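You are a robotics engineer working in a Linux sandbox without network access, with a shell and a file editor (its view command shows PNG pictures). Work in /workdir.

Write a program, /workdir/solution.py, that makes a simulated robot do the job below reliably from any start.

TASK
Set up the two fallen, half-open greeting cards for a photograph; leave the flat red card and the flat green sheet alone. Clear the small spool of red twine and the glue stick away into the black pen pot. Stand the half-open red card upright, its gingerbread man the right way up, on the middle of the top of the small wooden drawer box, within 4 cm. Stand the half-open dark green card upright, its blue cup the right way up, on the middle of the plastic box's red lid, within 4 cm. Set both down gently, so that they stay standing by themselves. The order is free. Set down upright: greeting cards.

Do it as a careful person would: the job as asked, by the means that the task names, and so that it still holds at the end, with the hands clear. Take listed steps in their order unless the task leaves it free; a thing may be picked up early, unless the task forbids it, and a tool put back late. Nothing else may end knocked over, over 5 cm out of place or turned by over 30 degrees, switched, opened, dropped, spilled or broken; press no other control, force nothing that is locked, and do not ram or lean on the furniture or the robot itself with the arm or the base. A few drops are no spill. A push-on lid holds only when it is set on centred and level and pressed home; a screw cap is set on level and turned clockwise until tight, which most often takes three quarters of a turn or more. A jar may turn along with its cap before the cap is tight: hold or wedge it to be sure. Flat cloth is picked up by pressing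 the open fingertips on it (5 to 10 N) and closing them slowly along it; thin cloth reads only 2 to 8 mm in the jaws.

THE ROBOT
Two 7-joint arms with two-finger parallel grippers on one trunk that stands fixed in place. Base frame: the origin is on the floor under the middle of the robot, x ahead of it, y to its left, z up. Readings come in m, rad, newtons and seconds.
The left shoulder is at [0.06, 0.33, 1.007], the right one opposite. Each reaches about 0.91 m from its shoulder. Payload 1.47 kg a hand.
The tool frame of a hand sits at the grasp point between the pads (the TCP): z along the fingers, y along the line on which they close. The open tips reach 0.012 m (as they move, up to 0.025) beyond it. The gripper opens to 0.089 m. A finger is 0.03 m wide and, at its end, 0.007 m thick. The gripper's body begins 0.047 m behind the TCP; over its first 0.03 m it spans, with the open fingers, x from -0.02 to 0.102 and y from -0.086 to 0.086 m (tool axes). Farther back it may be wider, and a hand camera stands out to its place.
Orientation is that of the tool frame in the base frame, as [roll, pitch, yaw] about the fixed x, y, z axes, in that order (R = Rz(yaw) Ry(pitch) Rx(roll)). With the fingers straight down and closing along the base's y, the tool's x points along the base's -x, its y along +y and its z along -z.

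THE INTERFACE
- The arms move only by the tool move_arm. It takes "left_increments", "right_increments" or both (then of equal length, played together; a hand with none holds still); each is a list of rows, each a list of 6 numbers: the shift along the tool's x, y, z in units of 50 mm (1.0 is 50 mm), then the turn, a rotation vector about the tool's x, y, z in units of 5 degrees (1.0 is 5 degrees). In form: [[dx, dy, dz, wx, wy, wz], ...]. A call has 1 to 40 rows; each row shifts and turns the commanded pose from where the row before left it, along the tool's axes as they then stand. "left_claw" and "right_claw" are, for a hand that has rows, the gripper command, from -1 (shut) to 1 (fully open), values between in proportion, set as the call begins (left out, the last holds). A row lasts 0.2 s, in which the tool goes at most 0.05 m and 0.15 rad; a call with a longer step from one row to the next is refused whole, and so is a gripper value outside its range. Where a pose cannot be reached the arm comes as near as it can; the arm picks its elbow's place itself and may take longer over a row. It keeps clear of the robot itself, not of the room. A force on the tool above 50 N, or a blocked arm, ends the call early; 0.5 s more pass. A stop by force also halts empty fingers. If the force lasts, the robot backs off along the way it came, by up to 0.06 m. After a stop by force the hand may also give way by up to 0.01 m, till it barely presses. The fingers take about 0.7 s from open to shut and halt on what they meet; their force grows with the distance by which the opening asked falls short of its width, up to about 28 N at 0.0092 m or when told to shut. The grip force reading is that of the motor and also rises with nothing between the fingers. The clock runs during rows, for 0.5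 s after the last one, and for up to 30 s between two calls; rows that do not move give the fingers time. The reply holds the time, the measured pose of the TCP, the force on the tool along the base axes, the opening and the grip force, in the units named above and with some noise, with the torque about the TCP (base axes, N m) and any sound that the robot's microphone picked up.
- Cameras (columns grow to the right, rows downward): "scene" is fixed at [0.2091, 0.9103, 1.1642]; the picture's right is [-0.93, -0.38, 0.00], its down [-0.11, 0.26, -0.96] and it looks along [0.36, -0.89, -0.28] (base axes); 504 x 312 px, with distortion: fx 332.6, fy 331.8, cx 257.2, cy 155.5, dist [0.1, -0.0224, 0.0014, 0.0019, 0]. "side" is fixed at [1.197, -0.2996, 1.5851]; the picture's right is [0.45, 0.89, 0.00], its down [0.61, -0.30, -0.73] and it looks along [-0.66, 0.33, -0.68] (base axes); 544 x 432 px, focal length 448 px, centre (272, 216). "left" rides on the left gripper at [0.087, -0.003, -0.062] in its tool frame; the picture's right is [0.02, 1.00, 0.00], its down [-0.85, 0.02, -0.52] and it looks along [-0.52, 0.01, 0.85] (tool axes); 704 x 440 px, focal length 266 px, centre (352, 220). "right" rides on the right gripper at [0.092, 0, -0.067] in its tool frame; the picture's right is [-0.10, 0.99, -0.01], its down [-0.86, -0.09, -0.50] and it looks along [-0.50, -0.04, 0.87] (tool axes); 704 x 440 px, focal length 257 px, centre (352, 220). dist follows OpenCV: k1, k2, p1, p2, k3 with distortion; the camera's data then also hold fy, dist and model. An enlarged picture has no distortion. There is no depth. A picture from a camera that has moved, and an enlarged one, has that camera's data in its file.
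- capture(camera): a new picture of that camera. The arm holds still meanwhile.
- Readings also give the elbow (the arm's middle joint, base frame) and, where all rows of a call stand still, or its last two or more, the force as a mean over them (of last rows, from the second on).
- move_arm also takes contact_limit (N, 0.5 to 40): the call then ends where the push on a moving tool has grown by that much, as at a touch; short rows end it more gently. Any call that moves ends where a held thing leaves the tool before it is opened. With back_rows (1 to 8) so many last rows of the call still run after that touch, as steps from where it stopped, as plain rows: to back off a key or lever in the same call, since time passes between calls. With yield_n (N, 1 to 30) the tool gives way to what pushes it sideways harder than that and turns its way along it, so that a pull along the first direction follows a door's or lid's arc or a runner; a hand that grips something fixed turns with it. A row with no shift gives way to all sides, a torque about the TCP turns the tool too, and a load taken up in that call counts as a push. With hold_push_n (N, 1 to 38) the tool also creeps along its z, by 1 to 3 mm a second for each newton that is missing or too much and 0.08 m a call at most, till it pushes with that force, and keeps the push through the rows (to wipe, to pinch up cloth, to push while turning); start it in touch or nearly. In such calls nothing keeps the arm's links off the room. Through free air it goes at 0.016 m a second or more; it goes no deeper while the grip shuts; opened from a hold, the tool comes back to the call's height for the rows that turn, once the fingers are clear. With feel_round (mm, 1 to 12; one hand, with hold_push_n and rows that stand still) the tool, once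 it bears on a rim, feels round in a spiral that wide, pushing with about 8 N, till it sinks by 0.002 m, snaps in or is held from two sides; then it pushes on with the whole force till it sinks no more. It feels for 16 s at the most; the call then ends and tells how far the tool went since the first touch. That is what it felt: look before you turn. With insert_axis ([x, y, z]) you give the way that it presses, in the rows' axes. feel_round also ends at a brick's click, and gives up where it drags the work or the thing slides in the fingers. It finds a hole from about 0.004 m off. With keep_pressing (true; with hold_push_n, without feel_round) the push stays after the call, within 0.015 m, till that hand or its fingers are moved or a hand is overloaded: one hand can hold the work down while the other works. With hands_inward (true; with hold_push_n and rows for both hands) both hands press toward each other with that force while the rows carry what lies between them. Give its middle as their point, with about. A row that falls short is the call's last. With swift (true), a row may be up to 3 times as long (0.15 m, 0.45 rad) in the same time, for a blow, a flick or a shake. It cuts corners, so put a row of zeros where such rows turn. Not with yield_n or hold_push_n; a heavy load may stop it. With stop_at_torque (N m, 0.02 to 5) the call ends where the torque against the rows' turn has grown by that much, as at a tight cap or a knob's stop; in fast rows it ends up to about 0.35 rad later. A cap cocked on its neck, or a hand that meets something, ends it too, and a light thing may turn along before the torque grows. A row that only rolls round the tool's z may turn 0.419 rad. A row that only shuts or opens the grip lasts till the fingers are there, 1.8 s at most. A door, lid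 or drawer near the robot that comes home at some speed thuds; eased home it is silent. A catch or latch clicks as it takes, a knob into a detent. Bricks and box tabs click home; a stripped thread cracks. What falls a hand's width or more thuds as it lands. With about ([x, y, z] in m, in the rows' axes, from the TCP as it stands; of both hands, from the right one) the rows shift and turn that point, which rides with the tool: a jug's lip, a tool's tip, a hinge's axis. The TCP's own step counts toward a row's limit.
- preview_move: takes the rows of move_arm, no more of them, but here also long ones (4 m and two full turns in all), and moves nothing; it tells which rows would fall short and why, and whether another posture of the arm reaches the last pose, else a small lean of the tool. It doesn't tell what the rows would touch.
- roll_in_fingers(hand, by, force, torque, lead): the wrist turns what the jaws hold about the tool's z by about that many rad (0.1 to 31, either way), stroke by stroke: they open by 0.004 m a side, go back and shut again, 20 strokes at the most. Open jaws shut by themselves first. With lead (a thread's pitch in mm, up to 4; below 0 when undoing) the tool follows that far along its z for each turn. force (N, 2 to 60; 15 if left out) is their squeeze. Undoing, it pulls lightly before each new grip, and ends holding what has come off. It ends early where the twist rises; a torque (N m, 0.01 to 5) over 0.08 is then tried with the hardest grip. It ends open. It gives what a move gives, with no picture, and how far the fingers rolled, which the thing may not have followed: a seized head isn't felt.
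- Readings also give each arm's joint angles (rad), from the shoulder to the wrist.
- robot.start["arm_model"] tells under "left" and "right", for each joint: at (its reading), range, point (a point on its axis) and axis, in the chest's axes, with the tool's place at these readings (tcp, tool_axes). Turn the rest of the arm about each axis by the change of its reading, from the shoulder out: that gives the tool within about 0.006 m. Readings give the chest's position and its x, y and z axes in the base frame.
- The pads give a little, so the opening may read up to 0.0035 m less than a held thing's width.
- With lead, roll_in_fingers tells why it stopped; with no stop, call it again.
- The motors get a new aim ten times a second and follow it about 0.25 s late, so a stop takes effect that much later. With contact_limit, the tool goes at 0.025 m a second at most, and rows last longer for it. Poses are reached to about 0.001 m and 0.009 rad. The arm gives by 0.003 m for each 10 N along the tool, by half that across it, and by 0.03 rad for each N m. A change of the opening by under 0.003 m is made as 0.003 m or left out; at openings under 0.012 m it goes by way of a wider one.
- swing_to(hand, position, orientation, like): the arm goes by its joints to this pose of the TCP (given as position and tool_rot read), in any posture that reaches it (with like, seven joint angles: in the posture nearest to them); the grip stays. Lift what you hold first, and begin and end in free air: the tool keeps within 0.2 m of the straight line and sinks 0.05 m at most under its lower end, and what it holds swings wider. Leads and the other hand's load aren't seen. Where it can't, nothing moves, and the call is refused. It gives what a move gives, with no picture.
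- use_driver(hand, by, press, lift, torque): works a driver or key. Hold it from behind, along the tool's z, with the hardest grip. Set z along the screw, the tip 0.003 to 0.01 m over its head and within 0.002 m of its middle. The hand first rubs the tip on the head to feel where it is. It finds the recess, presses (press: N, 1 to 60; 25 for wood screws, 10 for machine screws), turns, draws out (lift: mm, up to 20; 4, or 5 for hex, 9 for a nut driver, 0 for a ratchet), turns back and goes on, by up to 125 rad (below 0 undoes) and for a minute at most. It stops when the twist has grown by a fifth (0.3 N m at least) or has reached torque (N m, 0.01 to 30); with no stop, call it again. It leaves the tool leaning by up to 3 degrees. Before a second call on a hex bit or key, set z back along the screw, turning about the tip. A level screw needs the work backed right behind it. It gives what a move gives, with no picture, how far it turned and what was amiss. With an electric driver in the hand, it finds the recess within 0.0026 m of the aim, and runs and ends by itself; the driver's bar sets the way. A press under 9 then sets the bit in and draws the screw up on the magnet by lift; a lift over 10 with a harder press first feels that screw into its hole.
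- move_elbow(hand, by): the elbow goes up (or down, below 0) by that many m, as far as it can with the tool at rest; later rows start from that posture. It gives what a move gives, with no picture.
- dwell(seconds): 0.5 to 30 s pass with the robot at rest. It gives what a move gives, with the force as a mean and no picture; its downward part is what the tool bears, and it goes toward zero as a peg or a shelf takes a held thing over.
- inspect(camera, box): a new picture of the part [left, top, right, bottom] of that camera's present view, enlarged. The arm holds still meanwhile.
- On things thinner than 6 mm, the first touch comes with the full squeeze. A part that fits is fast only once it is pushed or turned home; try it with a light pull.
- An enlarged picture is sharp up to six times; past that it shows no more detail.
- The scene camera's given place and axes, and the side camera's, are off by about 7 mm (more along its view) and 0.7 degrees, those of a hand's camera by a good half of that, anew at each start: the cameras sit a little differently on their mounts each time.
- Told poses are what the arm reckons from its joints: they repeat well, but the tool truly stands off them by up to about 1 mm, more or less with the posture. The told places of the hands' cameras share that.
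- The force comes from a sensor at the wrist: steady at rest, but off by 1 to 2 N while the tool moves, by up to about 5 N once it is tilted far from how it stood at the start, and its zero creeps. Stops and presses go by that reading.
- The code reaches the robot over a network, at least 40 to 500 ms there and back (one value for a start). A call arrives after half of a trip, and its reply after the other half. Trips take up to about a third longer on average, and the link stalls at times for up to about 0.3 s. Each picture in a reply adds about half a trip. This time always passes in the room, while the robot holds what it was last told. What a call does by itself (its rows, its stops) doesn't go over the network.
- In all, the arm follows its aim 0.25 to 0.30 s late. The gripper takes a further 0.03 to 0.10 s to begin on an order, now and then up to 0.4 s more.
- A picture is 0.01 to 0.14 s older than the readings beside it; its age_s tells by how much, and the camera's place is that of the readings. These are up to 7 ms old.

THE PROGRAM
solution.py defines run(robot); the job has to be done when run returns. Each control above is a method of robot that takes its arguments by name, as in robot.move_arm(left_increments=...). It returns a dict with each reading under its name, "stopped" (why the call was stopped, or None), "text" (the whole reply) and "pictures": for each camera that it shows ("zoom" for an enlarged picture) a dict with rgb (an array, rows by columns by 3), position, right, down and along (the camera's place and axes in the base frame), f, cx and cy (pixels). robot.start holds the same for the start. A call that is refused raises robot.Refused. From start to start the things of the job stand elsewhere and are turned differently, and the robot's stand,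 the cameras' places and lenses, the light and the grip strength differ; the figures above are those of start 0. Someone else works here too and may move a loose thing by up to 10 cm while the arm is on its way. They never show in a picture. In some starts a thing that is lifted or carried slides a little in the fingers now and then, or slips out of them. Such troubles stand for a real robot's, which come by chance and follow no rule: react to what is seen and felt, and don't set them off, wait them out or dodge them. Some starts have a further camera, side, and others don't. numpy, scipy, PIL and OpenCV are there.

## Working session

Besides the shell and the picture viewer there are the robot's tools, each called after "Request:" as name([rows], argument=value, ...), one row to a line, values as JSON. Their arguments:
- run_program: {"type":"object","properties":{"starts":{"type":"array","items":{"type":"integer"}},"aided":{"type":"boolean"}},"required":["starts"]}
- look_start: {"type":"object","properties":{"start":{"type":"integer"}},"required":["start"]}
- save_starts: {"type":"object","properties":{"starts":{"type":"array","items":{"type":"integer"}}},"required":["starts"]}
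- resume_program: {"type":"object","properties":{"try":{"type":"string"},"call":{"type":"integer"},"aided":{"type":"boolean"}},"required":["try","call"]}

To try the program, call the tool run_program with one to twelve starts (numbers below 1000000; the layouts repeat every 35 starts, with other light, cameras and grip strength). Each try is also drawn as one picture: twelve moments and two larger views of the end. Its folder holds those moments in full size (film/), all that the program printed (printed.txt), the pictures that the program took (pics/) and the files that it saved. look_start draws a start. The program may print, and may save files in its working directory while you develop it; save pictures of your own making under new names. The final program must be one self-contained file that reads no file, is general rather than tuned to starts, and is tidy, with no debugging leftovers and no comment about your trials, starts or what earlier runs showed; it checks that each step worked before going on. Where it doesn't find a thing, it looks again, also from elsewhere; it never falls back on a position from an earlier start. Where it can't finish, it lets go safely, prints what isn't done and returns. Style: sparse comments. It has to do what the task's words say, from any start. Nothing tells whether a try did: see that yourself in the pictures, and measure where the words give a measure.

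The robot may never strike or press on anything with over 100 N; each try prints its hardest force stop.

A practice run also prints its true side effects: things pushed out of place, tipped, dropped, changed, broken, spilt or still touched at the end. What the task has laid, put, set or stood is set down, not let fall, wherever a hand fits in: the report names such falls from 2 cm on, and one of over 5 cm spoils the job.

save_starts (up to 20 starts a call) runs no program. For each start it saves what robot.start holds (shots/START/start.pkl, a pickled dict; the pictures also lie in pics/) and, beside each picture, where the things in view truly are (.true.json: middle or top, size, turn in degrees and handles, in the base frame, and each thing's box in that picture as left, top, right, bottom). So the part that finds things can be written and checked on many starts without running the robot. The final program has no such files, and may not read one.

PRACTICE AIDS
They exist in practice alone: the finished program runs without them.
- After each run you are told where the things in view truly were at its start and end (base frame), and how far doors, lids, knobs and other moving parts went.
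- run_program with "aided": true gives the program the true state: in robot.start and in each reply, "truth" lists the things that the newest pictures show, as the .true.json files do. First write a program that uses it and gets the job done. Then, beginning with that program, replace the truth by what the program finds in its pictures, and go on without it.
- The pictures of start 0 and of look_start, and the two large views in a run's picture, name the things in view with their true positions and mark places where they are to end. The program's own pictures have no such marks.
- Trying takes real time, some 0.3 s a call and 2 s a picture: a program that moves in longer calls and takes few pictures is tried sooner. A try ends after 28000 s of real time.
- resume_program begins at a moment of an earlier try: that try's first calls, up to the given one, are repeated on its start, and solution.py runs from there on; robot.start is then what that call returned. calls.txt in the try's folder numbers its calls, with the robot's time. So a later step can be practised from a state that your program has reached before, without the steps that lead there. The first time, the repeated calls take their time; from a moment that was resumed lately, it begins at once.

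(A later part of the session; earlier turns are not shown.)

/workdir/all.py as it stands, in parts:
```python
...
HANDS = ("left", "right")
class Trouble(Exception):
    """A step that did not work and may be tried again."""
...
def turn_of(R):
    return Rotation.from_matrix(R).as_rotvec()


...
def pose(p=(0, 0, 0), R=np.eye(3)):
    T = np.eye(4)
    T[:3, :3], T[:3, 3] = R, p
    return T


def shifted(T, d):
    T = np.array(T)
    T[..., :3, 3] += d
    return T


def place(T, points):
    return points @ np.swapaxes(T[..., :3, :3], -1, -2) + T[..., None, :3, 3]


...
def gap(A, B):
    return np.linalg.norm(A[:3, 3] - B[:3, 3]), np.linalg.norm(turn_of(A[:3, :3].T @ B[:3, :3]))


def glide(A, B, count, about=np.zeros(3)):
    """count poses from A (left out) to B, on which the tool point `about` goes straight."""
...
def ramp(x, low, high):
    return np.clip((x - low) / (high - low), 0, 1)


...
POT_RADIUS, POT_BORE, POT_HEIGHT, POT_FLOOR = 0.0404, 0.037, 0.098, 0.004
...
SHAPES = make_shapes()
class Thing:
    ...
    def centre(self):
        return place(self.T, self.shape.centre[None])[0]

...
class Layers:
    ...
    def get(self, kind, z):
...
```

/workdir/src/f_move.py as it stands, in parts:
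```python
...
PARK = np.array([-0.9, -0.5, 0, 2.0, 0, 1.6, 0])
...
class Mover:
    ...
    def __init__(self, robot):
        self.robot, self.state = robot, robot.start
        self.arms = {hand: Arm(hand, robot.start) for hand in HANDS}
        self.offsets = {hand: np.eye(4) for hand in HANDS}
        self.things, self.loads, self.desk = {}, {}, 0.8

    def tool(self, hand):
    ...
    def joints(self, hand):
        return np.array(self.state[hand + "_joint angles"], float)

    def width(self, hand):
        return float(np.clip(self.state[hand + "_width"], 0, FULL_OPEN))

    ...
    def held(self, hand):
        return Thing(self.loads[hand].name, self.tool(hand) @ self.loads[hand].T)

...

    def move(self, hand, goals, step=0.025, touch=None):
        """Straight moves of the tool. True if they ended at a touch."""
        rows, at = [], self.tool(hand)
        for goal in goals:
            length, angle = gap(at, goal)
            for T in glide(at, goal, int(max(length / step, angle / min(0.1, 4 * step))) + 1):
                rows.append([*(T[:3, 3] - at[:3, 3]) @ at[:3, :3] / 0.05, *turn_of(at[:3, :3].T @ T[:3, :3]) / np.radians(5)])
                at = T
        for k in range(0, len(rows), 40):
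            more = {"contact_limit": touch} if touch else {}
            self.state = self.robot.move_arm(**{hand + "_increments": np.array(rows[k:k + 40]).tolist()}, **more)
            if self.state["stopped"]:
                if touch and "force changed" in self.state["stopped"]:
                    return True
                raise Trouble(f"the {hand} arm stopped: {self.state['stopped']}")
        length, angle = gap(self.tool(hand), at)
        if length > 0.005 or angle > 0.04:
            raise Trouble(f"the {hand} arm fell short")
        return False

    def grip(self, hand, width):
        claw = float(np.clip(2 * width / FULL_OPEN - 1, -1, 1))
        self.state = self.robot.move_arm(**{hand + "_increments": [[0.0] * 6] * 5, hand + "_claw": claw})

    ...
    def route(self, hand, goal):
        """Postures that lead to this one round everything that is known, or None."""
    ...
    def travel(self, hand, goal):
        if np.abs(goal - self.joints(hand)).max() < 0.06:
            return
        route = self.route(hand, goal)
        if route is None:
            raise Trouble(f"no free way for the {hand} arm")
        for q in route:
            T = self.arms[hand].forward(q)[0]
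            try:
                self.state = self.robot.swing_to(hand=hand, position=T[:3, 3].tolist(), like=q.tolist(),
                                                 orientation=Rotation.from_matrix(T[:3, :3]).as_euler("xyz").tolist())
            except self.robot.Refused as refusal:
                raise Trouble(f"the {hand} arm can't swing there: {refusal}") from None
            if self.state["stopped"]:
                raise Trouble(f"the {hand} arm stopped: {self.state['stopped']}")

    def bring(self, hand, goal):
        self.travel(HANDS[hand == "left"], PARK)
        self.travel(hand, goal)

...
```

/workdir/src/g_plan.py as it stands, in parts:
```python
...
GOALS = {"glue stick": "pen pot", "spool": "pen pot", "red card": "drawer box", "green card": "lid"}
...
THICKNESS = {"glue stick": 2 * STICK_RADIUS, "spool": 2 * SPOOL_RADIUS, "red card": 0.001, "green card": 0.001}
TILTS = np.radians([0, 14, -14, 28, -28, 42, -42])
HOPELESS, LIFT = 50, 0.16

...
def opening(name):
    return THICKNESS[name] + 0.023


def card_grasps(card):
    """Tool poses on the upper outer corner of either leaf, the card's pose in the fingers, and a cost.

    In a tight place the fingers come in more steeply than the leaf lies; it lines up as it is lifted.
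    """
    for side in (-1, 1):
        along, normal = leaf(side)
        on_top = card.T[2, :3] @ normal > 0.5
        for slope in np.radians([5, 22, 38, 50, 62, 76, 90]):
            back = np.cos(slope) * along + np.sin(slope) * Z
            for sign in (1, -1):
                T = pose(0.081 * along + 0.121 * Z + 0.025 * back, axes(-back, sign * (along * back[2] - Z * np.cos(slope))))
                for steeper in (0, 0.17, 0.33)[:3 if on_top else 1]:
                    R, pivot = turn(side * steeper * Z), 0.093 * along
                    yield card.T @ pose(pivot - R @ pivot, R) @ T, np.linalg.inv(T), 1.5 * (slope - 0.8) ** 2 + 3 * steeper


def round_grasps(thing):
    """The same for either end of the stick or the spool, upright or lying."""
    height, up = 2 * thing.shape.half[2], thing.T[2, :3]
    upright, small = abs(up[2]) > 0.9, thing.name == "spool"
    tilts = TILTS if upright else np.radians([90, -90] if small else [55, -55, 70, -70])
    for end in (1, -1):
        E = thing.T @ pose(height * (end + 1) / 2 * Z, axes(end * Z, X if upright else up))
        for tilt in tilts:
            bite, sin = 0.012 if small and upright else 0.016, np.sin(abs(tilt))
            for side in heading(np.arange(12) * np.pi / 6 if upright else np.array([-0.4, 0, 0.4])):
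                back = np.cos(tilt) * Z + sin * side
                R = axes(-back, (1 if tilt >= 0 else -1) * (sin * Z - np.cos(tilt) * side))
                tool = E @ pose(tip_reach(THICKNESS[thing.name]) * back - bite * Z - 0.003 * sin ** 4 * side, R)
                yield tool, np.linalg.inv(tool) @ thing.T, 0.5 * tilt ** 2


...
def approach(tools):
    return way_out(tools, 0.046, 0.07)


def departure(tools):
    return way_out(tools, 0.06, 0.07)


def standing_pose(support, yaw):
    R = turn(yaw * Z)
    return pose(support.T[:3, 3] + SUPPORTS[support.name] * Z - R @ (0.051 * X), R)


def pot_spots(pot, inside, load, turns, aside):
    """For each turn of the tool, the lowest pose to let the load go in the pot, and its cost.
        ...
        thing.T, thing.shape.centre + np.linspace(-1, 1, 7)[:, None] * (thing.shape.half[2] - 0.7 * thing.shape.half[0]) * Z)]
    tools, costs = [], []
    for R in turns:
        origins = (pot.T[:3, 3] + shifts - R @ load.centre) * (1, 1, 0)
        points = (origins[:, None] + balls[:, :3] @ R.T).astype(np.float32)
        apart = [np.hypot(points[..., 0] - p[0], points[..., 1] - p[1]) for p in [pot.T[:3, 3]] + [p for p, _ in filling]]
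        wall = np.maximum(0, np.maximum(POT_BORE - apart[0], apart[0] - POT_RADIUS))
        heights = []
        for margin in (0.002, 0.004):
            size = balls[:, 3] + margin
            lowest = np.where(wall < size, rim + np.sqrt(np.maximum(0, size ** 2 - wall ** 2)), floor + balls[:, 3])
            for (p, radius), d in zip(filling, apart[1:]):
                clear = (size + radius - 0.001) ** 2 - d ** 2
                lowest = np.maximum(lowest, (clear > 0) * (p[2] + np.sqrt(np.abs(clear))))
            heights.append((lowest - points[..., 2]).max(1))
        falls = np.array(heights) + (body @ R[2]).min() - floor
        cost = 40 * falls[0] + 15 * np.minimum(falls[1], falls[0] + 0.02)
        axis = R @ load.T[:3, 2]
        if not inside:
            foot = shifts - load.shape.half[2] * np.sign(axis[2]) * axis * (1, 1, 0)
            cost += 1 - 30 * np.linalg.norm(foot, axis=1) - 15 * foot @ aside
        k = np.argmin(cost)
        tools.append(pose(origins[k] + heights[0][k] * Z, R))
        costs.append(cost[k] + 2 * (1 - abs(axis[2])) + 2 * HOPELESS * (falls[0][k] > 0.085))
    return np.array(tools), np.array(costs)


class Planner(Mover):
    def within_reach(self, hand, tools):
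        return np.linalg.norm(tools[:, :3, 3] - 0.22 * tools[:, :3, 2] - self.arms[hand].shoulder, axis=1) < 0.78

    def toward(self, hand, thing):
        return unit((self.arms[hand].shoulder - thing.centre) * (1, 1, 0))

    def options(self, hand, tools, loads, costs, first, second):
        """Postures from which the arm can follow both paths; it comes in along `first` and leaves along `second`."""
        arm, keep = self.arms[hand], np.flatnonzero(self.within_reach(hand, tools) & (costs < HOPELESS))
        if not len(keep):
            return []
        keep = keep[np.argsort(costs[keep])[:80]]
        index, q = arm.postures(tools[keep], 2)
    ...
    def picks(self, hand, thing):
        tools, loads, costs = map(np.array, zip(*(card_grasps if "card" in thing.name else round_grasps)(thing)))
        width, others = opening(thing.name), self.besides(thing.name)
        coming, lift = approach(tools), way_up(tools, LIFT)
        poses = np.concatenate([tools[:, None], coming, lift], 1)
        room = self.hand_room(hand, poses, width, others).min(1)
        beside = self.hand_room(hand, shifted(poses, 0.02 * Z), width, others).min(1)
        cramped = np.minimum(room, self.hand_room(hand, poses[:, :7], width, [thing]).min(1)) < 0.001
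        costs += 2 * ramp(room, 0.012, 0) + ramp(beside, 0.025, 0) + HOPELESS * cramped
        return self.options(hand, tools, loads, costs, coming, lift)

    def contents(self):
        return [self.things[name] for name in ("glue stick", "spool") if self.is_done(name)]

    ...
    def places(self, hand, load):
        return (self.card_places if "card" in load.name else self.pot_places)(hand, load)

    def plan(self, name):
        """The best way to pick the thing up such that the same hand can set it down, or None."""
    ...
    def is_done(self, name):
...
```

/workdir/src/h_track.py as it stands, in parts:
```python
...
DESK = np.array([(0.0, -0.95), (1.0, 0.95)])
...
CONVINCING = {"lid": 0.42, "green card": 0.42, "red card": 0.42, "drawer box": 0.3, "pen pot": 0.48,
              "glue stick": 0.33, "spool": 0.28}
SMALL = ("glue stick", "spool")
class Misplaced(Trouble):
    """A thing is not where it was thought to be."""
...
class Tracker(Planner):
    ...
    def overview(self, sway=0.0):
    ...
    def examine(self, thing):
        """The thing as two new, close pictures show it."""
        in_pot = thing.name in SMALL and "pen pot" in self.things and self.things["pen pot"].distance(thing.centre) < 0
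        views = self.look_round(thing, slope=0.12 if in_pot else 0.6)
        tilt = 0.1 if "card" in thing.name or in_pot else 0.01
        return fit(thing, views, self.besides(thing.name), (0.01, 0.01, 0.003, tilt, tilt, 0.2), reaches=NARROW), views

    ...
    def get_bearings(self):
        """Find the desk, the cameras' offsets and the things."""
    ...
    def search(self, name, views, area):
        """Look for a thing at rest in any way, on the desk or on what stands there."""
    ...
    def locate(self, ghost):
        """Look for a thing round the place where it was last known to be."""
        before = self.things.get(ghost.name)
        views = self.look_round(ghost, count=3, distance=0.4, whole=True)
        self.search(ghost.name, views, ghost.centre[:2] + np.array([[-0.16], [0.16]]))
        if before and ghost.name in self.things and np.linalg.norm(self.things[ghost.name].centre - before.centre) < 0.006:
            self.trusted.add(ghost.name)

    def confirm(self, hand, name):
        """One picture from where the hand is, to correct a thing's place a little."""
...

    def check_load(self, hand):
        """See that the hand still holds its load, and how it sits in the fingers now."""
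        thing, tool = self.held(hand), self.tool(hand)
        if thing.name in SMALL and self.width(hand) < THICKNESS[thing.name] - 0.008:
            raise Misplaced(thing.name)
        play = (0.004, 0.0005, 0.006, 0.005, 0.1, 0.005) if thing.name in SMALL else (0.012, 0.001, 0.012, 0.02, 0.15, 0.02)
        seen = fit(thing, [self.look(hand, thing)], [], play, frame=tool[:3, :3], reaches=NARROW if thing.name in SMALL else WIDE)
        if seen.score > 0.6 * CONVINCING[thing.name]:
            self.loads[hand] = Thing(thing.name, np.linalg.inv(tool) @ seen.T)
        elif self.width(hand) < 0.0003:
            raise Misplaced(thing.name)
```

View /workdir/runs/014_start2/film.png

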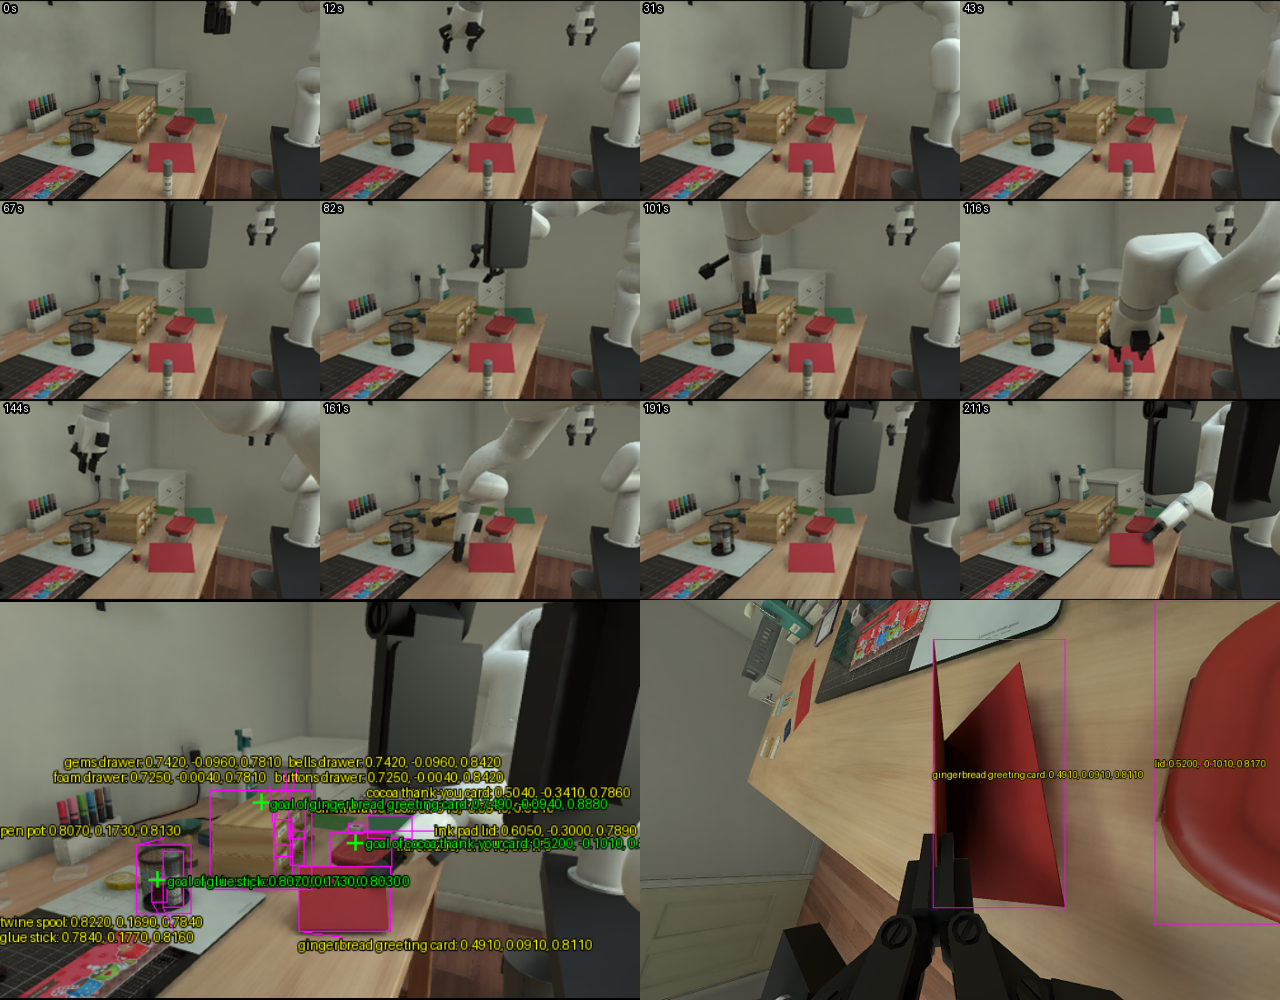

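```bash
cd /workdir; sed -n 90,102p runs/014_start2/calls.txt | cut -c1-150; cat > solution.py <<'E'
import numpy as np
from scipy.spatial.transform import Rotation
def run(robot):
    s=robot.start; R=Rotation.from_euler('xyz',s['left_tool_rot']).as_matrix(); print(s['left_position'],s['left_width'])
    d=R.T@np.array([0,0,-0.085])/5/0.05
    s=robot.move_arm(left_increments=[[*map(float,d),0,0,0]]*5); print(s['left_position'])
    s=robot.move_arm(left_increments=[[0]*6]*5,left_claw=0.0); print(s['text'][-400:])
    s=robot.move_arm(left_increments=[[*map(float,-d),0,0,0]]*5)
E
```

```text
90 167.1 s move_arm
91 167.2 s inspect
92 169.9 s swing_to
93 170.3 s inspect
94 170.6 s inspect
95 171.6 s move_arm
96 178.8 s move_arm
97 180.7 s move_arm
98 182.8 s move_arm
99 184.5 s move_arm
100 186.2 s swing_to
101 186.3 s inspect
102 187.7 s swing_to
```

Request:
resume_program(try="014_start2", call=95)

```text
start 2: the program ran to its end; ended at 177 s after 3 calls; force stops 0; side effects: none; picture: runs/015_start2/film.png
truly, at the start (base frame, m): twine spool middle [0.598, 0.14, 0.773], turned -89.0 degrees; pen pot middle [0.809, 0.172, 0.813], turned 81.0 degrees; glue stick middle [0.441, 0.246, 0.806], turned -148.0 degrees; gingerbread greeting card middle [0.486, 0.105, 0.786], turned -66.0 degrees; small drawer box middle [0.751, -0.094, 0.821], turned -80.0 degrees; cocoa thank-you card middle [0.504, -0.341, 0.786], turned -64.0 degrees; lid middle [0.52, -0.101, 0.817], turned -89.0 degrees; scrap box middle [0.52, -0.101, 0.788], turned -89.0 degrees
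truly, at the end (base frame, m): twine spool middle [0.825, 0.169, 0.784], turned -130.0 degrees; pen pot middle [0.807, 0.173, 0.813], turned 80.0 degrees; glue stick middle [0.784, 0.177, 0.816], turned -103.0 degrees; gingerbread greeting card middle [0.486, 0.105, 0.786], turned -66.0 degrees; small drawer box middle [0.751, -0.094, 0.821], turned -80.0 degrees; cocoa thank-you card middle [0.504, -0.341, 0.786], turned -64.0 degrees; lid middle [0.52, -0.101, 0.817], turned -89.0 degrees; buttons drawer middle [0.725, -0.004, 0.842], slid to 0.0 (shut 0.0, open 0.095); yellow tape runner middle [0.93, 0.157, 0.771], turned -89.0 degrees; ink blending tool middle [0.891, 0.017, 0.798], turned -89.0 degrees; pull tab middle [0.774, 0.31, 0.765], slid to 0.0 (shut 0.0, open 0.012); foam drawer middle [0.725, -0.004, 0.781], slid to 0.0 (shut 0.0, open 0.095); blending foam middle [0.891, 0.017, 0.762], slid to -0.0 (shut 0.0, open 0.005); glass craft mat middle [0.823, 0.377, 0.761], turned -89.0 degrees; bells drawer middle [0.742, -0.096, 0.842], slid to 0.0 (shut 0.0, open 0.095); cocoa card middle [0.749, 0.386, 0.765], turned -87.0 degrees
truly, parts that move: pull tab slides from 0 (shut) to 12 (open) mm: 0 at the start, 0 to 0 on the way, 0 at the end; buttons drawer slides from 0 (shut) to 95 (open) mm: 0 at the start, 0 to 0 on the way, 0 at the end; bells drawer slides from 0 (shut) to 95 (open) mm: 0 at the start, 0 to 0 on the way, 0 at the end; foam drawer slides from 0 (shut) to 95 (open) mm: 0 at the start, 0 to 0 on the way, 0 at the end; twine drawer slides from 0 (shut) to 95 (open) mm: 0 at the start, 0 to 0 on the way, 0 at the end; gems drawer slides from 0 (shut) to 95 (open) mm: 0 at the start, 0 to 0 on the way, 0 at the end; spare drawer slides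 from 0 (shut) to 95 (open) mm: 0 at the start, 0 to 0 on the way, 0 at the end; blending foam slides from 0 (shut) to 5 (open) mm: -0 at the start, -0 to -0 on the way, -0 at the end
[0.809, 0.1728, 0.9855] 0.0312
[0.8088, 0.1727, 0.8995]
.0, -0.2, -0.1]
right_mean force: [-0.04, -0.1, -0.09]
right_moment: [0.03, 0.01, 0.01]
right_width: 0.0888
right_grip_force: 0.0
right_joint angles: [-0.908, -0.499, 0.009, 1.998, 0.0, 1.6, 0.0]
right_elbow: [0.0019, -0.2559, 1.289]
left joints allow a turn about the tool's z of: [3.491, -3.491]
chest position: [-0.0001, 0.0, 1.0069]
chest axes: [[1.0, 0.0, 0.0], [0.0, 1.0, 0.0], [0.0, 0.0, 1.0]]
```

```bash
cd /workdir; python - <<'E'
p='/workdir/src/f_move.py'; s=open(p).read()
s=s.replace('''        self.things, self.loads, self.desk = {}, {}, 0.8
''','''        self.commanded = {hand: self.tool(hand) for hand in HANDS}
        self.things, self.loads, self.desk = {}, {}, 0.8
''')
a=s.index('    def move(self'); b=s.index('    def grip(self')
s=s[:a]+'''    def move(self, hand, goals, step=0.025, touch=None):
        """Straight moves of the tool. True if they ended at a touch."""
        rows, at = [], self.commanded[hand]
        for goal in goals:
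            length, angle = gap(at, goal)
            for T in glide(at, goal, int(max(length / step, angle / min(0.1, 4 * step))) + 1):
                rows.append([*(T[:3, 3] - at[:3, 3]) @ at[:3, :3] / 0.05, *turn_of(at[:3, :3].T @ T[:3, :3]) / np.radians(5)])
                at = T
        for k in range(0, len(rows), 40):
            more = {"contact_limit": touch} if touch else {}
            self.state = self.robot.move_arm(**{hand + "_increments": np.array(rows[k:k + 40]).tolist()}, **more)
            self.commanded[hand] = self.tool(hand)
            if self.state["stopped"]:
                if touch and "as was asked" in self.state["stopped"]:
                    return True
                raise Trouble(f"the {hand} arm stopped: {self.state['stopped']}")
        length, angle = gap(self.tool(hand), at)
        if length > 0.006 or angle > 0.05:
            raise Trouble(f"the {hand} arm fell short")
        self.commanded[hand] = at
        return False

'''+s[b:]
s=s.replace('''                raise Trouble(f"the {hand} arm can't swing there: {refusal}") from None
''','''                raise Trouble(f"the {hand} arm can't swing there: {refusal}") from None
            self.commanded[hand] = self.tool(hand)
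''')
open(p,'w').write(s)

p='/workdir/src/g_plan.py'; s=open(p).read()
s=s.replace("for steeper in (0, 0.17, 0.33)[:3 if on_top else 1]:","for steeper in (0, 0.17, 0.33, 0.5, 0.68)[:5 if on_top else 1]:")
s=s.replace("1.5 * (slope - 0.8) ** 2 + 3 * steeper","1.5 * (slope - 0.8) ** 2 + 2 * steeper + 6 * steeper ** 2")
s=s.replace("bite, sin = 0.012 if small and upright else 0.016, np.sin(abs(tilt))","sin = np.sin(abs(tilt))")
s=s.replace("back - bite * Z - 0.003","back - BITE * Z - 0.003").replace("HOPELESS, LIFT = 50, 0.16","HOPELESS, LIFT, BITE = 50, 0.16, 0.016")
s=s.replace('''        costs += 2 * ramp(room, 0.012, 0) + ramp(beside, 0.025, 0) + HOPELESS * cramped
''','''        costs += 2 * ramp(room, 0.012, 0) + ramp(beside, 0.025, 0) + HOPELESS * cramped
        for failed in self.failed[thing.name]:
            costs += 1.5 * ramp(np.linalg.norm(tools[:, :3, :3] - failed[:3, :3], axis=(1, 2)), 0.8, 0)
''')
s=s.replace('''class Planner(Mover):
''','''class Planner(Mover):
    def __init__(self, robot):
        super().__init__(robot)
        self.failed = {name: [] for name in GOALS}  # tool poses of grasps that didn't work

''')
s=s.replace("cost = 40 * falls[0] + 15 * np.minimum(falls[1], falls[0] + 0.02)","cost = 10 * falls[0] + 20 * np.minimum(falls[1], falls[0] + 0.03)")
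s=s.replace("for margin in (0.002, 0.004):","for margin in (0.0025, 0.0045):")
s=s.replace("cost += 1 - 30 * np.linalg.norm(foot, axis=1) - 15 * foot @ aside","cost += 1 + 40 * falls[0] - 30 * np.linalg.norm(foot, axis=1) - 15 * foot @ aside")
open(p,'w').write(s)
E
cat > src/i_job.py <<'E'


# ---------------------------------------------------------------- the job

ATTEMPTS = 7


class Job(Tracker):
    def __init__(self, robot):
        super().__init__(robot)
        self.retreat = {}  # for a hand that is down among the things: the poses that lead out again

    def back_off(self, hand):
        self.move(hand, self.retreat.pop(hand, []))

    def take(self, name, pick):
        hand = pick.hand
        self.bring(hand, pick.hover)
        self.grip(hand, opening(name))
        grasp = np.linalg.inv(self.things[name].T) @ pick.tool
        for steps in (2, 1):
            self.confirm(hand, name)
            tool = self.things[name].T @ grasp
            path = [tool, *approach(tool)[[2, 5]]]
            self.retreat[hand] = path[steps:]
            if self.move(hand, [path[steps - 1]], step=0.005, touch=4):
                self.failed[name].append(tool)
                raise Trouble(f"the hand touched something on its way to the {name}")
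        self.confirm(hand, name)
        self.grip(hand, 0)
        self.things.pop(name)
        self.trusted.discard(name)
        self.loads[hand], self.retreat[hand] = Thing(name, pick.load), [shifted(tool, LIFT * Z)]
        if self.width(hand) < THICKNESS[name] - 0.008:
            self.failed[name].append(tool)
            raise Misplaced(name)
        self.move(hand, [shifted(tool, 0.04 * Z)], step=0.008)
        self.back_off(hand)
        self.check_load(hand)

    def carry(self, hand):
        """Bring the load over its goal, and see both again from there."""
        name = self.loads[hand].name
        options = self.places(hand, self.loads[hand]) if GOALS[name] in self.things else []
        self.travel(HANDS[hand == "left"], PARK)
        for option in sorted(options, key=lambda o: o.cost + 0.25 * np.linalg.norm(o.hover - self.joints(hand)))[:6]:
            if self.route(hand, option.hover) is not None:
                self.travel(hand, option.hover)
                self.check_load(hand)
                self.confirm(hand, GOALS[name])
                return option
        raise Trouble(f"there is no way to set the {name} down")

    def put_in(self, hand, option):
        pot, name = self.things["pen pot"], self.loads[hand].name
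        tools, costs = pot_spots(pot, self.contents(), self.loads[hand], [option.tool[:3, :3]], self.toward(hand, pot))
        if costs[0] > HOPELESS or gap(option.load, self.loads[hand].T)[1] > 0.08:
            raise Trouble(f"the {name} has shifted in the fingers")
        self.retreat[hand] = [shifted(tools[0], 0.13 * Z)]
        self.move(hand, self.retreat[hand])
        self.move(hand, tools, step=0.004, touch=2.5)
        thing = self.held(hand)
        if thing.centre[2] - thing.shape.half[2] > pot.T[2, 3] + (POT_HEIGHT if name == "spool" else 0.048):
            raise Trouble(f"the {name} doesn't go into the pot")
        self.grip(hand, THICKNESS[name] + 0.005)
        self.loads.pop(hand)
        foot = min(place(thing.T, np.array([0 * Z, 2 * thing.shape.centre])), key=lambda p: p[2])
        self.things[name] = Thing(name, pose((*foot[:2], pot.T[2, 3] + POT_FLOOR)))
        self.move(hand, [shifted(self.commanded[hand], 0.05 * Z)], step=0.008)

    def stand(self, hand, option):
        name, planned = self.loads[hand].name, option.tool @ option.load
        card = standing_pose(self.things[GOALS[name]], np.arctan2(planned[1, 0], planned[0, 0]))
        for height in (0.07, 0.025):
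            tool = card @ np.linalg.inv(self.loads[hand].T)
            if gap(tool, option.tool)[1] > 0.25:
                raise Trouble(f"the {name} has shifted in the fingers")
            self.move(hand, [shifted(tool, height * Z)], step=0.01)
            self.retreat[hand] = [shifted(tool, 0.07 * Z)]
            if height > 0.03:
                self.move(hand, [shifted(tool, 0.025 * Z)], step=0.005, touch=3)
                self.check_load(hand)
        if not (self.move(hand, [shifted(tool, 0.006 * Z)], step=0.003, touch=3)
                or self.move(hand, [shifted(tool, -0.01 * Z)], step=0.0005, touch=1.5)):
            raise Misplaced(GOALS[name])
        if self.tool(hand)[2, 3] > tool[2, 3] + 0.007:
            raise Trouble(f"the {name} met something too early")
        self.release(hand)

    def release(self, hand):
        """Open the fingers round a load that rests, and draw them off it."""
        thing = self.held(hand)
        self.grip(hand, opening(thing.name))
        self.loads.pop(hand)
        self.things[thing.name] = thing
        self.retreat[hand] = departure(self.commanded[hand])[[2, 5]]
        self.move(hand, self.retreat[hand][:1], step=0.008)

    def deliver(self, hand):
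        name = self.loads[hand].name
        for _ in range(4):
            try:
                return (self.put_in if name in SMALL else self.stand)(hand, self.carry(hand))
            except Trouble as trouble:
                if hand not in self.loads or not self.holds(hand):
                    raise
                print("Trying again:", trouble)
                self.back_off(hand)
                self.check_load(hand)
                if isinstance(trouble, Misplaced) and trouble.name in self.things:
                    self.locate(self.things[trouble.name])
        raise Trouble(f"the {name} can't be set down")

    def set_aside(self, hand, pick):
        """Put the load back where it was taken."""
        self.back_off(hand)
        self.bring(hand, pick.last)
        self.move(hand, [shifted(pick.tool, -0.003 * Z)], step=0.004, touch=3)
        self.release(hand)

    def attempt(self, name, pick):
        hand, ghost = pick.hand, self.things[name]
        try:
            self.take(name, pick)
            self.deliver(hand)
        except Trouble as trouble:
            print("Trying again:", trouble)
            if hand in self.loads and self.holds(hand):
                self.set_aside(hand, pick)
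            elif hand in self.loads:
                below = self.held(hand).centre - ghost.centre
                ghost = Thing(name, shifted(ghost.T, below * (1, 1, 0)))
                self.loads.pop(hand)
        self.back_off(hand)
        self.review(self.things.get(name, ghost))

    def review(self, thing):
        """Look how a thing stands now, and for it if it isn't there."""
        seen, _ = self.examine(thing)
        if seen.score > CONVINCING[thing.name]:
            if thing.name in self.things and np.abs(seen.hull - thing.hull).max() < 0.005 and not self.is_done(thing.name):
                self.trusted.add(thing.name)
            self.things[thing.name] = seen
        else:
            self.locate(thing)

    def next_step(self, pending):
        known = [name for name in pending if name in self.things and GOALS[name] in self.things]
        for name in sorted(known, key=self.is_covered):
            pick = self.plan(name)
            if pick:
                return name, pick
        return None

    def work(self):
        self.get_bearings()
        tries, searches = dict.fromkeys(GOALS, 0), 0
        while True:
            pending = [name for name in GOALS if not self.is_done(name) and tries[name] < ATTEMPTS]
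            step = self.next_step(pending)
            if step:
                tries[step[0]] += 1
                self.attempt(*step)
            elif pending and searches < 3:
                searches += 1
                views = self.overview(searches)
                for name in SHAPES:
                    if name not in self.things or name in pending:
                        self.search(name, views, DESK)
            else:
                break
        for hand in HANDS:
            self.travel(hand, PARK)
        print("Not done:", [name for name in GOALS if not self.is_done(name)])


def run(robot):
    Job(robot).work()
E
python - <<'E'
p='/workdir/src/h_track.py'; s=open(p).read()
s=s.replace('''    def check_load(self, hand):''','''    def holds(self, hand):
        return self.width(hand) > max(0.0003, THICKNESS[self.loads[hand].name] - 0.008)

    def check_load(self, hand):''')
s=s.replace('''        if thing.name in SMALL and self.width(hand) < THICKNESS[thing.name] - 0.008:
''','''        if thing.name in SMALL and not self.holds(hand):
''').replace("        elif self.width(hand) < 0.0003:","        elif not self.holds(hand):")
open(p,'w').write(s)
E
cat > mk.sh <<'E'
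#!/bin/sh
cd /workdir; cat src/*.py devsrc/log.py "$@" > solution.py; python -c "import solution"
E
chmod +x mk.sh; ./mk.sh; cat > lg.sh <<'E'
#!/bin/sh
# short log of a run
sed -n '/-> desk/,$p' runs/$1/log.txt | grep -v -E '^ *[0-9.]+ +(sw . .* w [0-9.]+ $|mv . .* w [0-9.]+  \[\]$|confirm [lr]|check_load [lr]|carry [lr]|choose)' | cut -c1-${2:-170}
E
chmod +x lg.sh
```

```text
(no output)
```

Request:
run_program(starts=[0,1,2,4], aided=true)

```text
start 0: the program ran to its end; ended at 539 s after 307 calls; force stops 0; side effects: none; picture: runs/016_start0/film.png
truly, at the start (base frame, m): twine spool middle [0.63, 0.205, 0.78], turned -84.0 degrees; pen pot middle [0.744, 0.196, 0.819], turned 53.0 degrees; glue stick middle [0.493, 0.501, 0.812], turned 122.0 degrees; gingerbread greeting card middle [0.522, 0.16, 0.792], turned -61.0 degrees; small drawer box middle [0.804, -0.01, 0.828], turned -80.0 degrees; cocoa thank-you card middle [0.577, -0.283, 0.792], turned -59.0 degrees; lid middle [0.579, -0.023, 0.823], turned -89.0 degrees; scrap box middle [0.579, -0.023, 0.794], turned -89.0 degrees
truly, at the end (base frame, m): twine spool middle [0.756, 0.198, 0.79], turned -101.0 degrees; pen pot middle [0.744, 0.196, 0.819], turned 53.0 degrees; glue stick middle [0.726, 0.199, 0.823], turned 87.0 degrees; gingerbread greeting card middle [0.797, -0.023, 0.966], turned 160.0 degrees; small drawer box middle [0.804, -0.01, 0.828], turned -80.0 degrees; cocoa thank-you card middle [0.591, -0.027, 0.902], turned -104.0 degrees; lid middle [0.579, -0.023, 0.823], turned -89.0 degrees
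truly, parts that move: pull tab slides from 0 (shut) to 12 (open) mm: 0 at the start, 0 to 0 on the way, 0 at the end; buttons drawer slides from 0 (shut) to 95 (open) mm: 0 at the start, 0 to 0 on the way, 0 at the end; bells drawer slides from 0 (shut) to 95 (open) mm: 0 at the start, 0 to 0 on the way, 0 at the end; twine drawer slides from 0 (shut) to 95 (open) mm: 0 at the start, 0 to 0 on the way, 0 at the end; foam drawer slides from 0 (shut) to 95 (open) mm: 0 at the start, 0 to 0 on the way, 0 at the end; gems drawer slides from 0 (shut) to 95 (open) mm: 0 at the start, 0 to 0 on the way, 0 at the end; spare drawer slides from 0 (shut) to 95 (open) mm: 0 at the start, 0 to 0 on the way, 0 at the end; blending foam slides from 0 (shut) to 5 (open) mm: -0 at the start, -0 to -0 on the way, -0 at the end
Trying again: the right arm can't swing there: it found no way there; nothing moved
Trying again: the right arm can't swing there: it found no way there; nothing moved
Trying again: the right arm can't swing there: it found no way there; nothing moved
Trying again: the right arm can't swing there: it found no way there; nothing moved
Trying again: the red card can't be set down
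Trying again: the right arm can't swing there: it found no way there; nothing moved
Trying again: the right arm can't swing there: it found no way there; nothing moved
Trying again: the right arm can't swing there: it found no way there; nothing moved
Trying again: the right arm can't swing there: it found no way there; nothing moved
Trying again: the red card can't be set down
Trying again: the drawer box isn't where it should be
Trying again: the right arm can't swing there: it found no way there; nothing moved
Trying again: the drawer box isn't where it should be
Trying again: the lid isn't where it should be
Not done: []

start 1: the program ran to its end; ended at 386 s after 240 calls; force stops 0; side effects: none; picture: runs/016_start1/film.png
truly, at the start (base frame, m): twine spool middle [0.662, 0.026, 0.774], turned -96.0 degrees; pen pot middle [0.869, 0.045, 0.814], turned 7.0 degrees; glue stick middle [0.529, 0.031, 0.807], turned -6.0 degrees; gingerbread greeting card middle [0.589, -0.027, 0.804], turned -81.0 degrees; small drawer box middle [0.774, -0.228, 0.822], turned -85.0 degrees; cocoa thank-you card middle [0.505, -0.438, 0.787], turned -72.0 degrees; lid middle [0.544, -0.193, 0.818], turned -92.0 degrees
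truly, at the end (base frame, m): twine spool middle [0.665, 0.025, 0.774], turned -93.0 degrees; pen pot middle [0.869, 0.045, 0.814], turned 7.0 degrees; glue stick middle [0.89, 0.038, 0.817], turned -21.0 degrees; gingerbread greeting card middle [0.771, -0.242, 0.96], turned -176.0 degrees; small drawer box middle [0.774, -0.228, 0.822], turned -85.0 degrees; cocoa thank-you card middle [0.556, -0.205, 0.896], turned -107.0 degrees; lid middle [0.543, -0.2, 0.818], turned -91.0 degrees
truly, parts that move: buttons drawer slides from 0 (shut) to 95 (open) mm: 0 at the start, 0 to 0 on the way, 0 at the end; foam drawer slides from 0 (shut) to 95 (open) mm: 0 at the start, 0 to 0 on the way, 0 at the end; bells drawer slides from 0 (shut) to 95 (open) mm: 0 at the start, 0 to 0 on the way, 0 at the end; pull tab slides from 0 (shut) to 12 (open) mm: 0 at the start, 0 to 0 on the way, 0 at the end; twine drawer slides from 0 (shut) to 95 (open) mm: 0 at the start, 0 to 0 on the way, 0 at the end; spare drawer slides from 0 (shut) to 95 (open) mm: 0 at the start, 0 to 0 on the way, 0 at the end; gems drawer slides from 0 (shut) to 95 (open) mm: 0 at the start, 0 to 0 on the way, 0 at the end; blending foam slides from 0 (shut) to 5 (open) mm: -0 at the start, -0 to -0 on the way, -0 at the end
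Trying again: the drawer box isn't where it should be
Trying again: the lid isn't where it should be
Not done: ['spool']

start 2: the program ran to its end; ended at 341 s after 198 calls; force stops 0; side effects: none; picture: runs/016_start2/film.png
truly, at the start (base frame, m): twine spool middle [0.598, 0.14, 0.773], turned -89.0 degrees; pen pot middle [0.809, 0.172, 0.813], turned 81.0 degrees; glue stick middle [0.441, 0.246, 0.806], turned -148.0 degrees; gingerbread greeting card middle [0.486, 0.105, 0.786], turned -66.0 degrees; small drawer box middle [0.751, -0.094, 0.821], turned -80.0 degrees; cocoa thank-you card middle [0.504, -0.341, 0.786], turned -64.0 degrees; lid middle [0.52, -0.101, 0.817], turned -89.0 degrees; scrap box middle [0.52, -0.101, 0.788], turned -89.0 degrees
truly, at the end (base frame, m): twine spool middle [0.826, 0.168, 0.784], turned -128.0 degrees; pen pot middle [0.809, 0.172, 0.813], turned 80.0 degrees; glue stick middle [0.787, 0.178, 0.816], turned -101.0 degrees; gingerbread greeting card middle [0.739, -0.088, 0.959], turned 85.0 degrees; small drawer box middle [0.751, -0.094, 0.821], turned -80.0 degrees; cocoa thank-you card middle [0.533, -0.106, 0.895], turned -106.0 degrees; lid middle [0.52, -0.101, 0.817], turned -89.0 degrees
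truly, parts that move: pull tab slides from 0 (shut) to 12 (open) mm: 0 at the start, 0 to 0 on the way, 0 at the end; buttons drawer slides from 0 (shut) to 95 (open) mm: 0 at the start, 0 to 0 on the way, 0 at the end; bells drawer slides from 0 (shut) to 95 (open) mm: 0 at the start, 0 to 0 on the way, 0 at the end; foam drawer slides from 0 (shut) to 95 (open) mm: 0 at the start, 0 to 0 on the way, 0 at the end; twine drawer slides from 0 (shut) to 95 (open) mm: 0 at the start, 0 to 0 on the way, 0 at the end; gems drawer slides from 0 (shut) to 95 (open) mm: 0 at the start, 0 to 0 on the way, 0 at the end; spare drawer slides from 0 (shut) to 95 (open) mm: 0 at the start, 0 to 0 on the way, 0 at the end; blending foam slides from 0 (shut) to 5 (open) mm: -0 at the start, -0 to -0 on the way, -0 at the end
Trying again: the green card isn't where it should be
Trying again: the lid isn't where it should be
Not done: []

start 4: the program ran to its end; ended at 423 s after 205 calls; force stops 0; side effects: none; picture: runs/016_start4/film.png
truly, at the start (base frame, m): twine spool middle [0.65, 0.134, 0.776], turned -88.0 degrees; pen pot middle [0.86, 0.2, 0.816], turned 108.0 degrees; glue stick middle [0.464, 0.117, 0.809], turned 162.0 degrees; gingerbread greeting card middle [0.555, 0.103, 0.789], turned -79.0 degrees; small drawer box middle [0.806, -0.096, 0.824], turned -84.0 degrees; cocoa thank-you card middle [0.562, -0.349, 0.789], turned -64.0 degrees; lid middle [0.583, -0.094, 0.82], turned -71.0 degrees; scrap box middle [0.583, -0.094, 0.791], turned -71.0 degrees
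truly, at the end (base frame, m): twine spool middle [0.845, 0.206, 0.787], turned -66.0 degrees; pen pot middle [0.86, 0.202, 0.816], turned 107.0 degrees; glue stick middle [0.878, 0.186, 0.819], turned -120.0 degrees; gingerbread greeting card middle [0.812, -0.108, 0.962], turned -145.0 degrees; small drawer box middle [0.806, -0.096, 0.824], turned -84.0 degrees; cocoa thank-you card middle [0.566, -0.091, 0.899], turned 93.0 degrees; lid middle [0.583, -0.094, 0.82], turned -71.0 degrees
truly, parts that move: pull tab slides from 0 (shut) to 12 (open) mm: 0 at the start, 0 to 0 on the way, 0 at the end; buttons drawer slides from 0 (shut) to 95 (open) mm: 0 at the start, 0 to 0 on the way, 0 at the end; bells drawer slides from 0 (shut) to 95 (open) mm: 0 at the start, 0 to 0 on the way, 0 at the end; foam drawer slides from 0 (shut) to 95 (open) mm: 0 at the start, 0 to 0 on the way, 0 at the end; twine drawer slides from 0 (shut) to 95 (open) mm: 0 at the start, 0 to 0 on the way, 0 at the end; gems drawer slides from 0 (shut) to 95 (open) mm: 0 at the start, 0 to 0 on the way, 0 at the end; spare drawer slides from 0 (shut) to 95 (open) mm: 0 at the start, 0 to 0 on the way, 0 at the end; heat tool switch slides from 0 (shut) to 8 (open) mm: 0 at the start, 0 to 0 on the way, 0 at the end
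Trying again: the glue stick isn't where it should be
Trying again: the spool isn't where it should be
Not done: []
```

```bash
cd /workdir; ./lg.sh 016_start0 | sed -n '/plan red/,$p' | head -100
```

```text
 191.8 plan red card
 191.8  -> right 1.7 tilt 58 steeper 9 cpu 0.8
 191.8 take red card
 203.0   fit red card [42] 0.79 step [-0.2, -1.5, 0.0] [0.0, -0.0, 0.2] err [-1.6, 2.3, -13.4] 90
 207.9   fit red card [43] 0.78 step [-0.6, 0.1, 0.0] [0.0, -0.0, 0.0] err [-2.2, 2.4, -13.4] 90
 210.9   fit red card [44] 0.68 step [-0.5, 0.3, 0.0] [-0.0, -0.0, -0.1] err [-2.7, 2.7, -13.4] 90
 217.1   fit red card [45] 0.68 step [-0.8, -0.1, -0.2] [-0.2, 0.4, 0.3] err [-0.5, 1.7, -15.4] 90
 217.1 carry TROUBLE the right arm can't swing there: it found no way there; nothing moved
 217.1   fit red card [46] 0.68 step [-0.5, 0.1, -0.3] [-0.0, 0.0, 0.0] err [-1.0, 1.8, -15.7] 90
 217.1 carry TROUBLE the right arm can't swing there: it found no way there; nothing moved
 217.1   fit red card [47] 0.68 step [-0.0, 0.0, -0.1] [-0.0, 0.0, 0.1] err [-1.0, 1.8, -15.7] 90
 217.1 carry TROUBLE the right arm can't swing there: it found no way there; nothing moved
 217.1   fit red card [48] 0.68 step [0.0, -0.0, 0.0] [-0.0, 0.0, 0.0] err [-1.0, 1.8, -15.7] 90
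 217.1 carry TROUBLE the right arm can't swing there: it found no way there; nothing moved
 217.1   fit red card [49] 0.68 step [-0.0, -0.0, -0.0] [-0.0, 0.0, -0.0] err [-1.1, 1.8, -15.7] 90
 217.1 set_aside right
 217.1    mv r 40  3 [485.8, 100.7, 830.6] F [0.8, 1.7, 3.1] w 0.0007 stopped in row 39 (right hand): the force on the tool changed by as much as was asked; the commanded
 234.3 review red card
 243.6   fit red card [50, 51] 0.39 step [-2.7, -0.3, 0.1] [1.4, 0.2, -5.5] err [4.7, 10.2, -6.5] 90
 243.6 locate red card
 251.6 search red card
 257.7   fit red card [55, 56] 0.75 step [0.3, 0.2, -0.7] [0.1, -0.3, -0.1] err [-0.9, 4.6, -13.2] 90
 257.7  -> red 0.50 [0.52 0.15 0.78] red 0.18 [0.53 0.12 0.79] red 0.17 [0.52 0.14 0.82] taken cpu 0.3
 257.7 plan red card
 257.7  -> right 1.5 tilt 58 steeper 9 cpu 1.0
 257.7 take red card
 268.0   fit red card [57] 0.78 step [-0.9, -1.9, 0.0] [0.0, -0.0, 0.1] err [-1.8, 2.7, -13.2] 90
 272.0   fit red card [58] 0.78 step [-0.8, -0.2, 0.0] [0.0, -0.0, -0.1] err [-2.6, 2.5, -13.2] 90
 275.1   fit red card [59] 0.67 step [-0.4, 0.2, -0.0] [0.0, 0.0, -0.2] err [-3.0, 2.7, -13.2] 90
 281.2   fit red card [60] 0.67 step [-0.7, 0.0, -0.2] [-0.1, 0.2, 0.1] err [-1.3, 0.3, -14.4] 90
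 281.2 carry TROUBLE the right arm can't swing there: it found no way there; nothing moved
 281.2   fit red card [61] 0.67 step [-0.2, 0.0, -0.1] [-0.0, 0.1, 0.1] err [-1.5, 0.3, -14.4] 90
 281.2 carry TROUBLE the right arm can't swing there: it found no way there; nothing moved
 281.2   fit red card [62] 0.67 step [-0.1, -0.0, 0.0] [-0.0, 0.1, 0.0] err [-1.5, 0.2, -14.4] 90
 281.2 carry TROUBLE the right arm can't swing there: it found no way there; nothing moved
 281.2   fit red card [63] 0.68 step [-0.1, 0.0, -0.1] [0.0, -0.0, 0.0] err [-1.6, 0.3, -14.5] 90
 281.2 carry TROUBLE the right arm can't swing there: it found no way there; nothing moved
 281.2   fit red card [64] 0.68 step [-0.0, 0.0, -0.0] [-0.0, 0.0, 0.0] err [-1.6, 0.3, -14.5] 90
 281.2 set_aside right
 281.2    mv r 40  3 [473.8, 92.1, 831.4] F [0.4, 1.5, 2.5] w 0.0007 stopped in row 40 (right hand): the force on the tool changed by as much as was asked; the commanded 
 298.5 review red card
 308.6   fit red card [65, 66] 0.37 step [-3.9, 0.2, 0.1] [1.3, 1.7, -4.1] err [3.7, 8.1, -5.8] 90
 308.6 locate red card
 318.2 search red card
 325.2   fit red card [70, 71] 0.78 step [-0.0, 0.4, -0.3] [0.5, 0.1, -0.1] err [-0.4, 4.4, -13.0] 90
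 325.2  -> red 0.49 [0.51 0.14 0.78] red 0.21 [0.52 0.11 0.78] red 0.15 [0.5  0.13 0.83] taken cpu 0.3
 325.2 plan red card
 325.2  -> right 1.1 tilt 60 steeper 0 cpu 1.0
 325.2 take red card
 333.5   fit red card [72] 0.78 step [-0.0, -1.3, 0.0] [0.0, 0.0, -0.0] err [-0.4, 3.1, -12.9] 90
 337.4   fit red card [73] 0.74 step [-0.2, 0.3, 0.0] [-0.0, -0.0, 0.2] err [-0.6, 3.4, -12.9] 90
 340.4   fit red card [74] 0.72 step [0.0, -0.2, 0.0] [-0.0, 0.0, -0.0] err [-0.5, 3.2, -12.9] 90
 346.6   fit red card [75] 0.74 step [0.3, 0.8, -0.1] [0.3, -0.4, -0.3] err [-1.7, 3.2, -13.8] 90
 350.5   fit red card [76] 0.73 step [0.2, 0.3, -0.2] [-0.1, 0.0, -0.0] err [-4.9, 12.3, -0.7] 0
 350.5   fit drawer box [77] 0.09 step [0.1, 0.0, 0.0] [0.0, 0.0, -0.1] err [0.3, -0.3, 0.7] 0
 350.5 confirm TROUBLE the drawer box isn't where it should be
 350.5 carry TROUBLE the drawer box isn't where it should be
 350.5   fit red card [78] 0.72 step [0.0, -0.1, -0.1] [-0.0, -0.0, 0.0] err [-4.9, 12.2, -0.8] 0
 350.5 locate drawer box
 350.5 locate TROUBLE the right arm can't swing there: it found no way there; nothing moved
 350.5 set_aside right
 363.9    mv r 1  3 [469.2, 83.5, 820.5] F [1.3, 1.6, 2.2] w 0.0007 stopped in row 1 (right hand): the force on the tool changed by as much as was asked; the commanded po
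 370.9 review red card
 378.2   fit red card [79, 80] 0.78 step [-0.0, 0.8, -0.6] [-0.1, 0.5, 0.1] err [-1.3, 3.8, -13.2] 90
 378.2 plan red card
 378.2  -> left 1.5 tilt 60 steeper 0 cpu 0.7
 378.2 take red card
 383.8   fit red card [81] 0.76 step [0.7, -0.4, 0.0] [0.0, -0.0, -0.0] err [-0.6, 3.4, -13.2] 90
 387.7   fit red card [82] 0.66 step [-0.0, 0.0, 0.0] [0.0, 0.0, 0.1] err [-0.7, 3.4, -13.2] 90
 390.8   fit red card [83] 0.69 step [0.1, -0.4, 0.0] [0.0, 0.0, -0.1] err [-0.5, 3.1, -13.2] 90
 396.7   fit red card [84] 0.72 step [0.3, -0.6, 0.5] [-0.0, 0.1, 0.4] err [2.1, 3.1, -13.1] 91
 402.0   fit red card [85] 0.72 step [0.3, 0.2, 0.0] [0.1, -0.1, 0.2] err [7.2, 11.2, -1.1] 0
 402.0   fit drawer box [86] 0.00 step [0.0, 0.0, 0.0] [0.0, 0.0, 0.0] err [0.3, -0.3, 0.7] 0
 402.0 confirm TROUBLE the drawer box isn't where it should be
 402.0 carry TROUBLE the drawer box isn't where it should be
 402.0   fit red card [87] 0.72 step [-0.4, 0.0, -0.0] [0.0, -0.1, 0.1] err [6.8, 11.2, -2.2] 0
 402.0 locate drawer box
 417.4 search drawer box
 423.3   fit drawer box [91, 92] 0.47 step [0.6, -0.4, -0.5] [-0.0, 0.1, 0.1] err [0.2, -1.3, 0.9] 0
 423.3  -> dra 0.43 [ 0.8  -0.01  0.83] dra 0.29 [ 0.82 -0.1   0.83] dra 0.28 [0.79 0.06 0.83] taken cpu 0.3
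 432.3   fit red card [93] 0.73 step [1.0, 0.1, -0.1] [-0.2, 0.2, -0.1] err [7.6, 11.6, -2.3] 0
 432.3   fit drawer box [94] 0.00 step [0.0, 0.0, 0.0] [0.0, 0.0, 0.0] err [0.2, -1.3, 0.9] 0
 432.3 stand left
 437.4   fit red card [95] 0.72 step [0.3, -0.1, -0.1] [-0.1, 0.1, -0.1] err [7.5, 11.6, -2.8] 0
 440.9    mv l 33  1.5 [752.8, -36.6, 1020.9] F [0.3, 1.5, -0.3] w 0.0007 stopped in row 22 (left hand): the force on the tool changed by as much as was asked; the comman
 452.0 review red card
 463.0   fit red card [96, 97] 0.74 step [1.4, -0.4, 1.9] [-0.1, -0.4, 0.0] err [8.9, 11.2, -0.0] 0
 463.0 plan green card
 463.0  -> right 0.8 tilt 60 steeper 0 cpu 0.6
 463.0 take green card
 468.5   fit green card [98] 0.71 step [-0.1, -0.4, 0.0] [0.0, -0.0, 0.1] err [-1.5, 3.6, -13.3] 90
 472.6   fit green card [99] 0.67 step [-0.0, 0.0, 0.0] [0.0, 0.0, -0.0] err [-1.5, 3.7, -13.3] 90
 475.8   fit green card [100] 0.69 step [0.3, -0.4, 0.0] [0.0, 0.0, -0.1] err [-1.2, 3.2, -13.3] 90
 481.8   fit green card [101] 0.69 step [0.9, -0.5, 0.8] [0.3, -0.2, -0.1] err [-1.7, 3.7, -13.9] 90
 486.3   fit green card [102] 0.58 step [0.1, 0.0, -0.1] [-0.3, -0.1, -0.1] err [-11.9, 6.6, -0.7] 0
 486.3   fit lid [103] 0.23 step [-0.1, -0.9, -0.0] [-0.0, 0.0, -0.0] err [-0.4, -1.0, -24.5] 0
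 486.3 confirm TROUBLE the lid isn't where it should be
 486.3 carry TROUBLE the lid isn't where it should be
 486.3   fit green card [104] 0.58 step [-0.0, 0.2, -0.1] [-0.2, -0.1, -0.0] err [-11.9, 6.9, -0.8] 0
 486.3 locate lid
```

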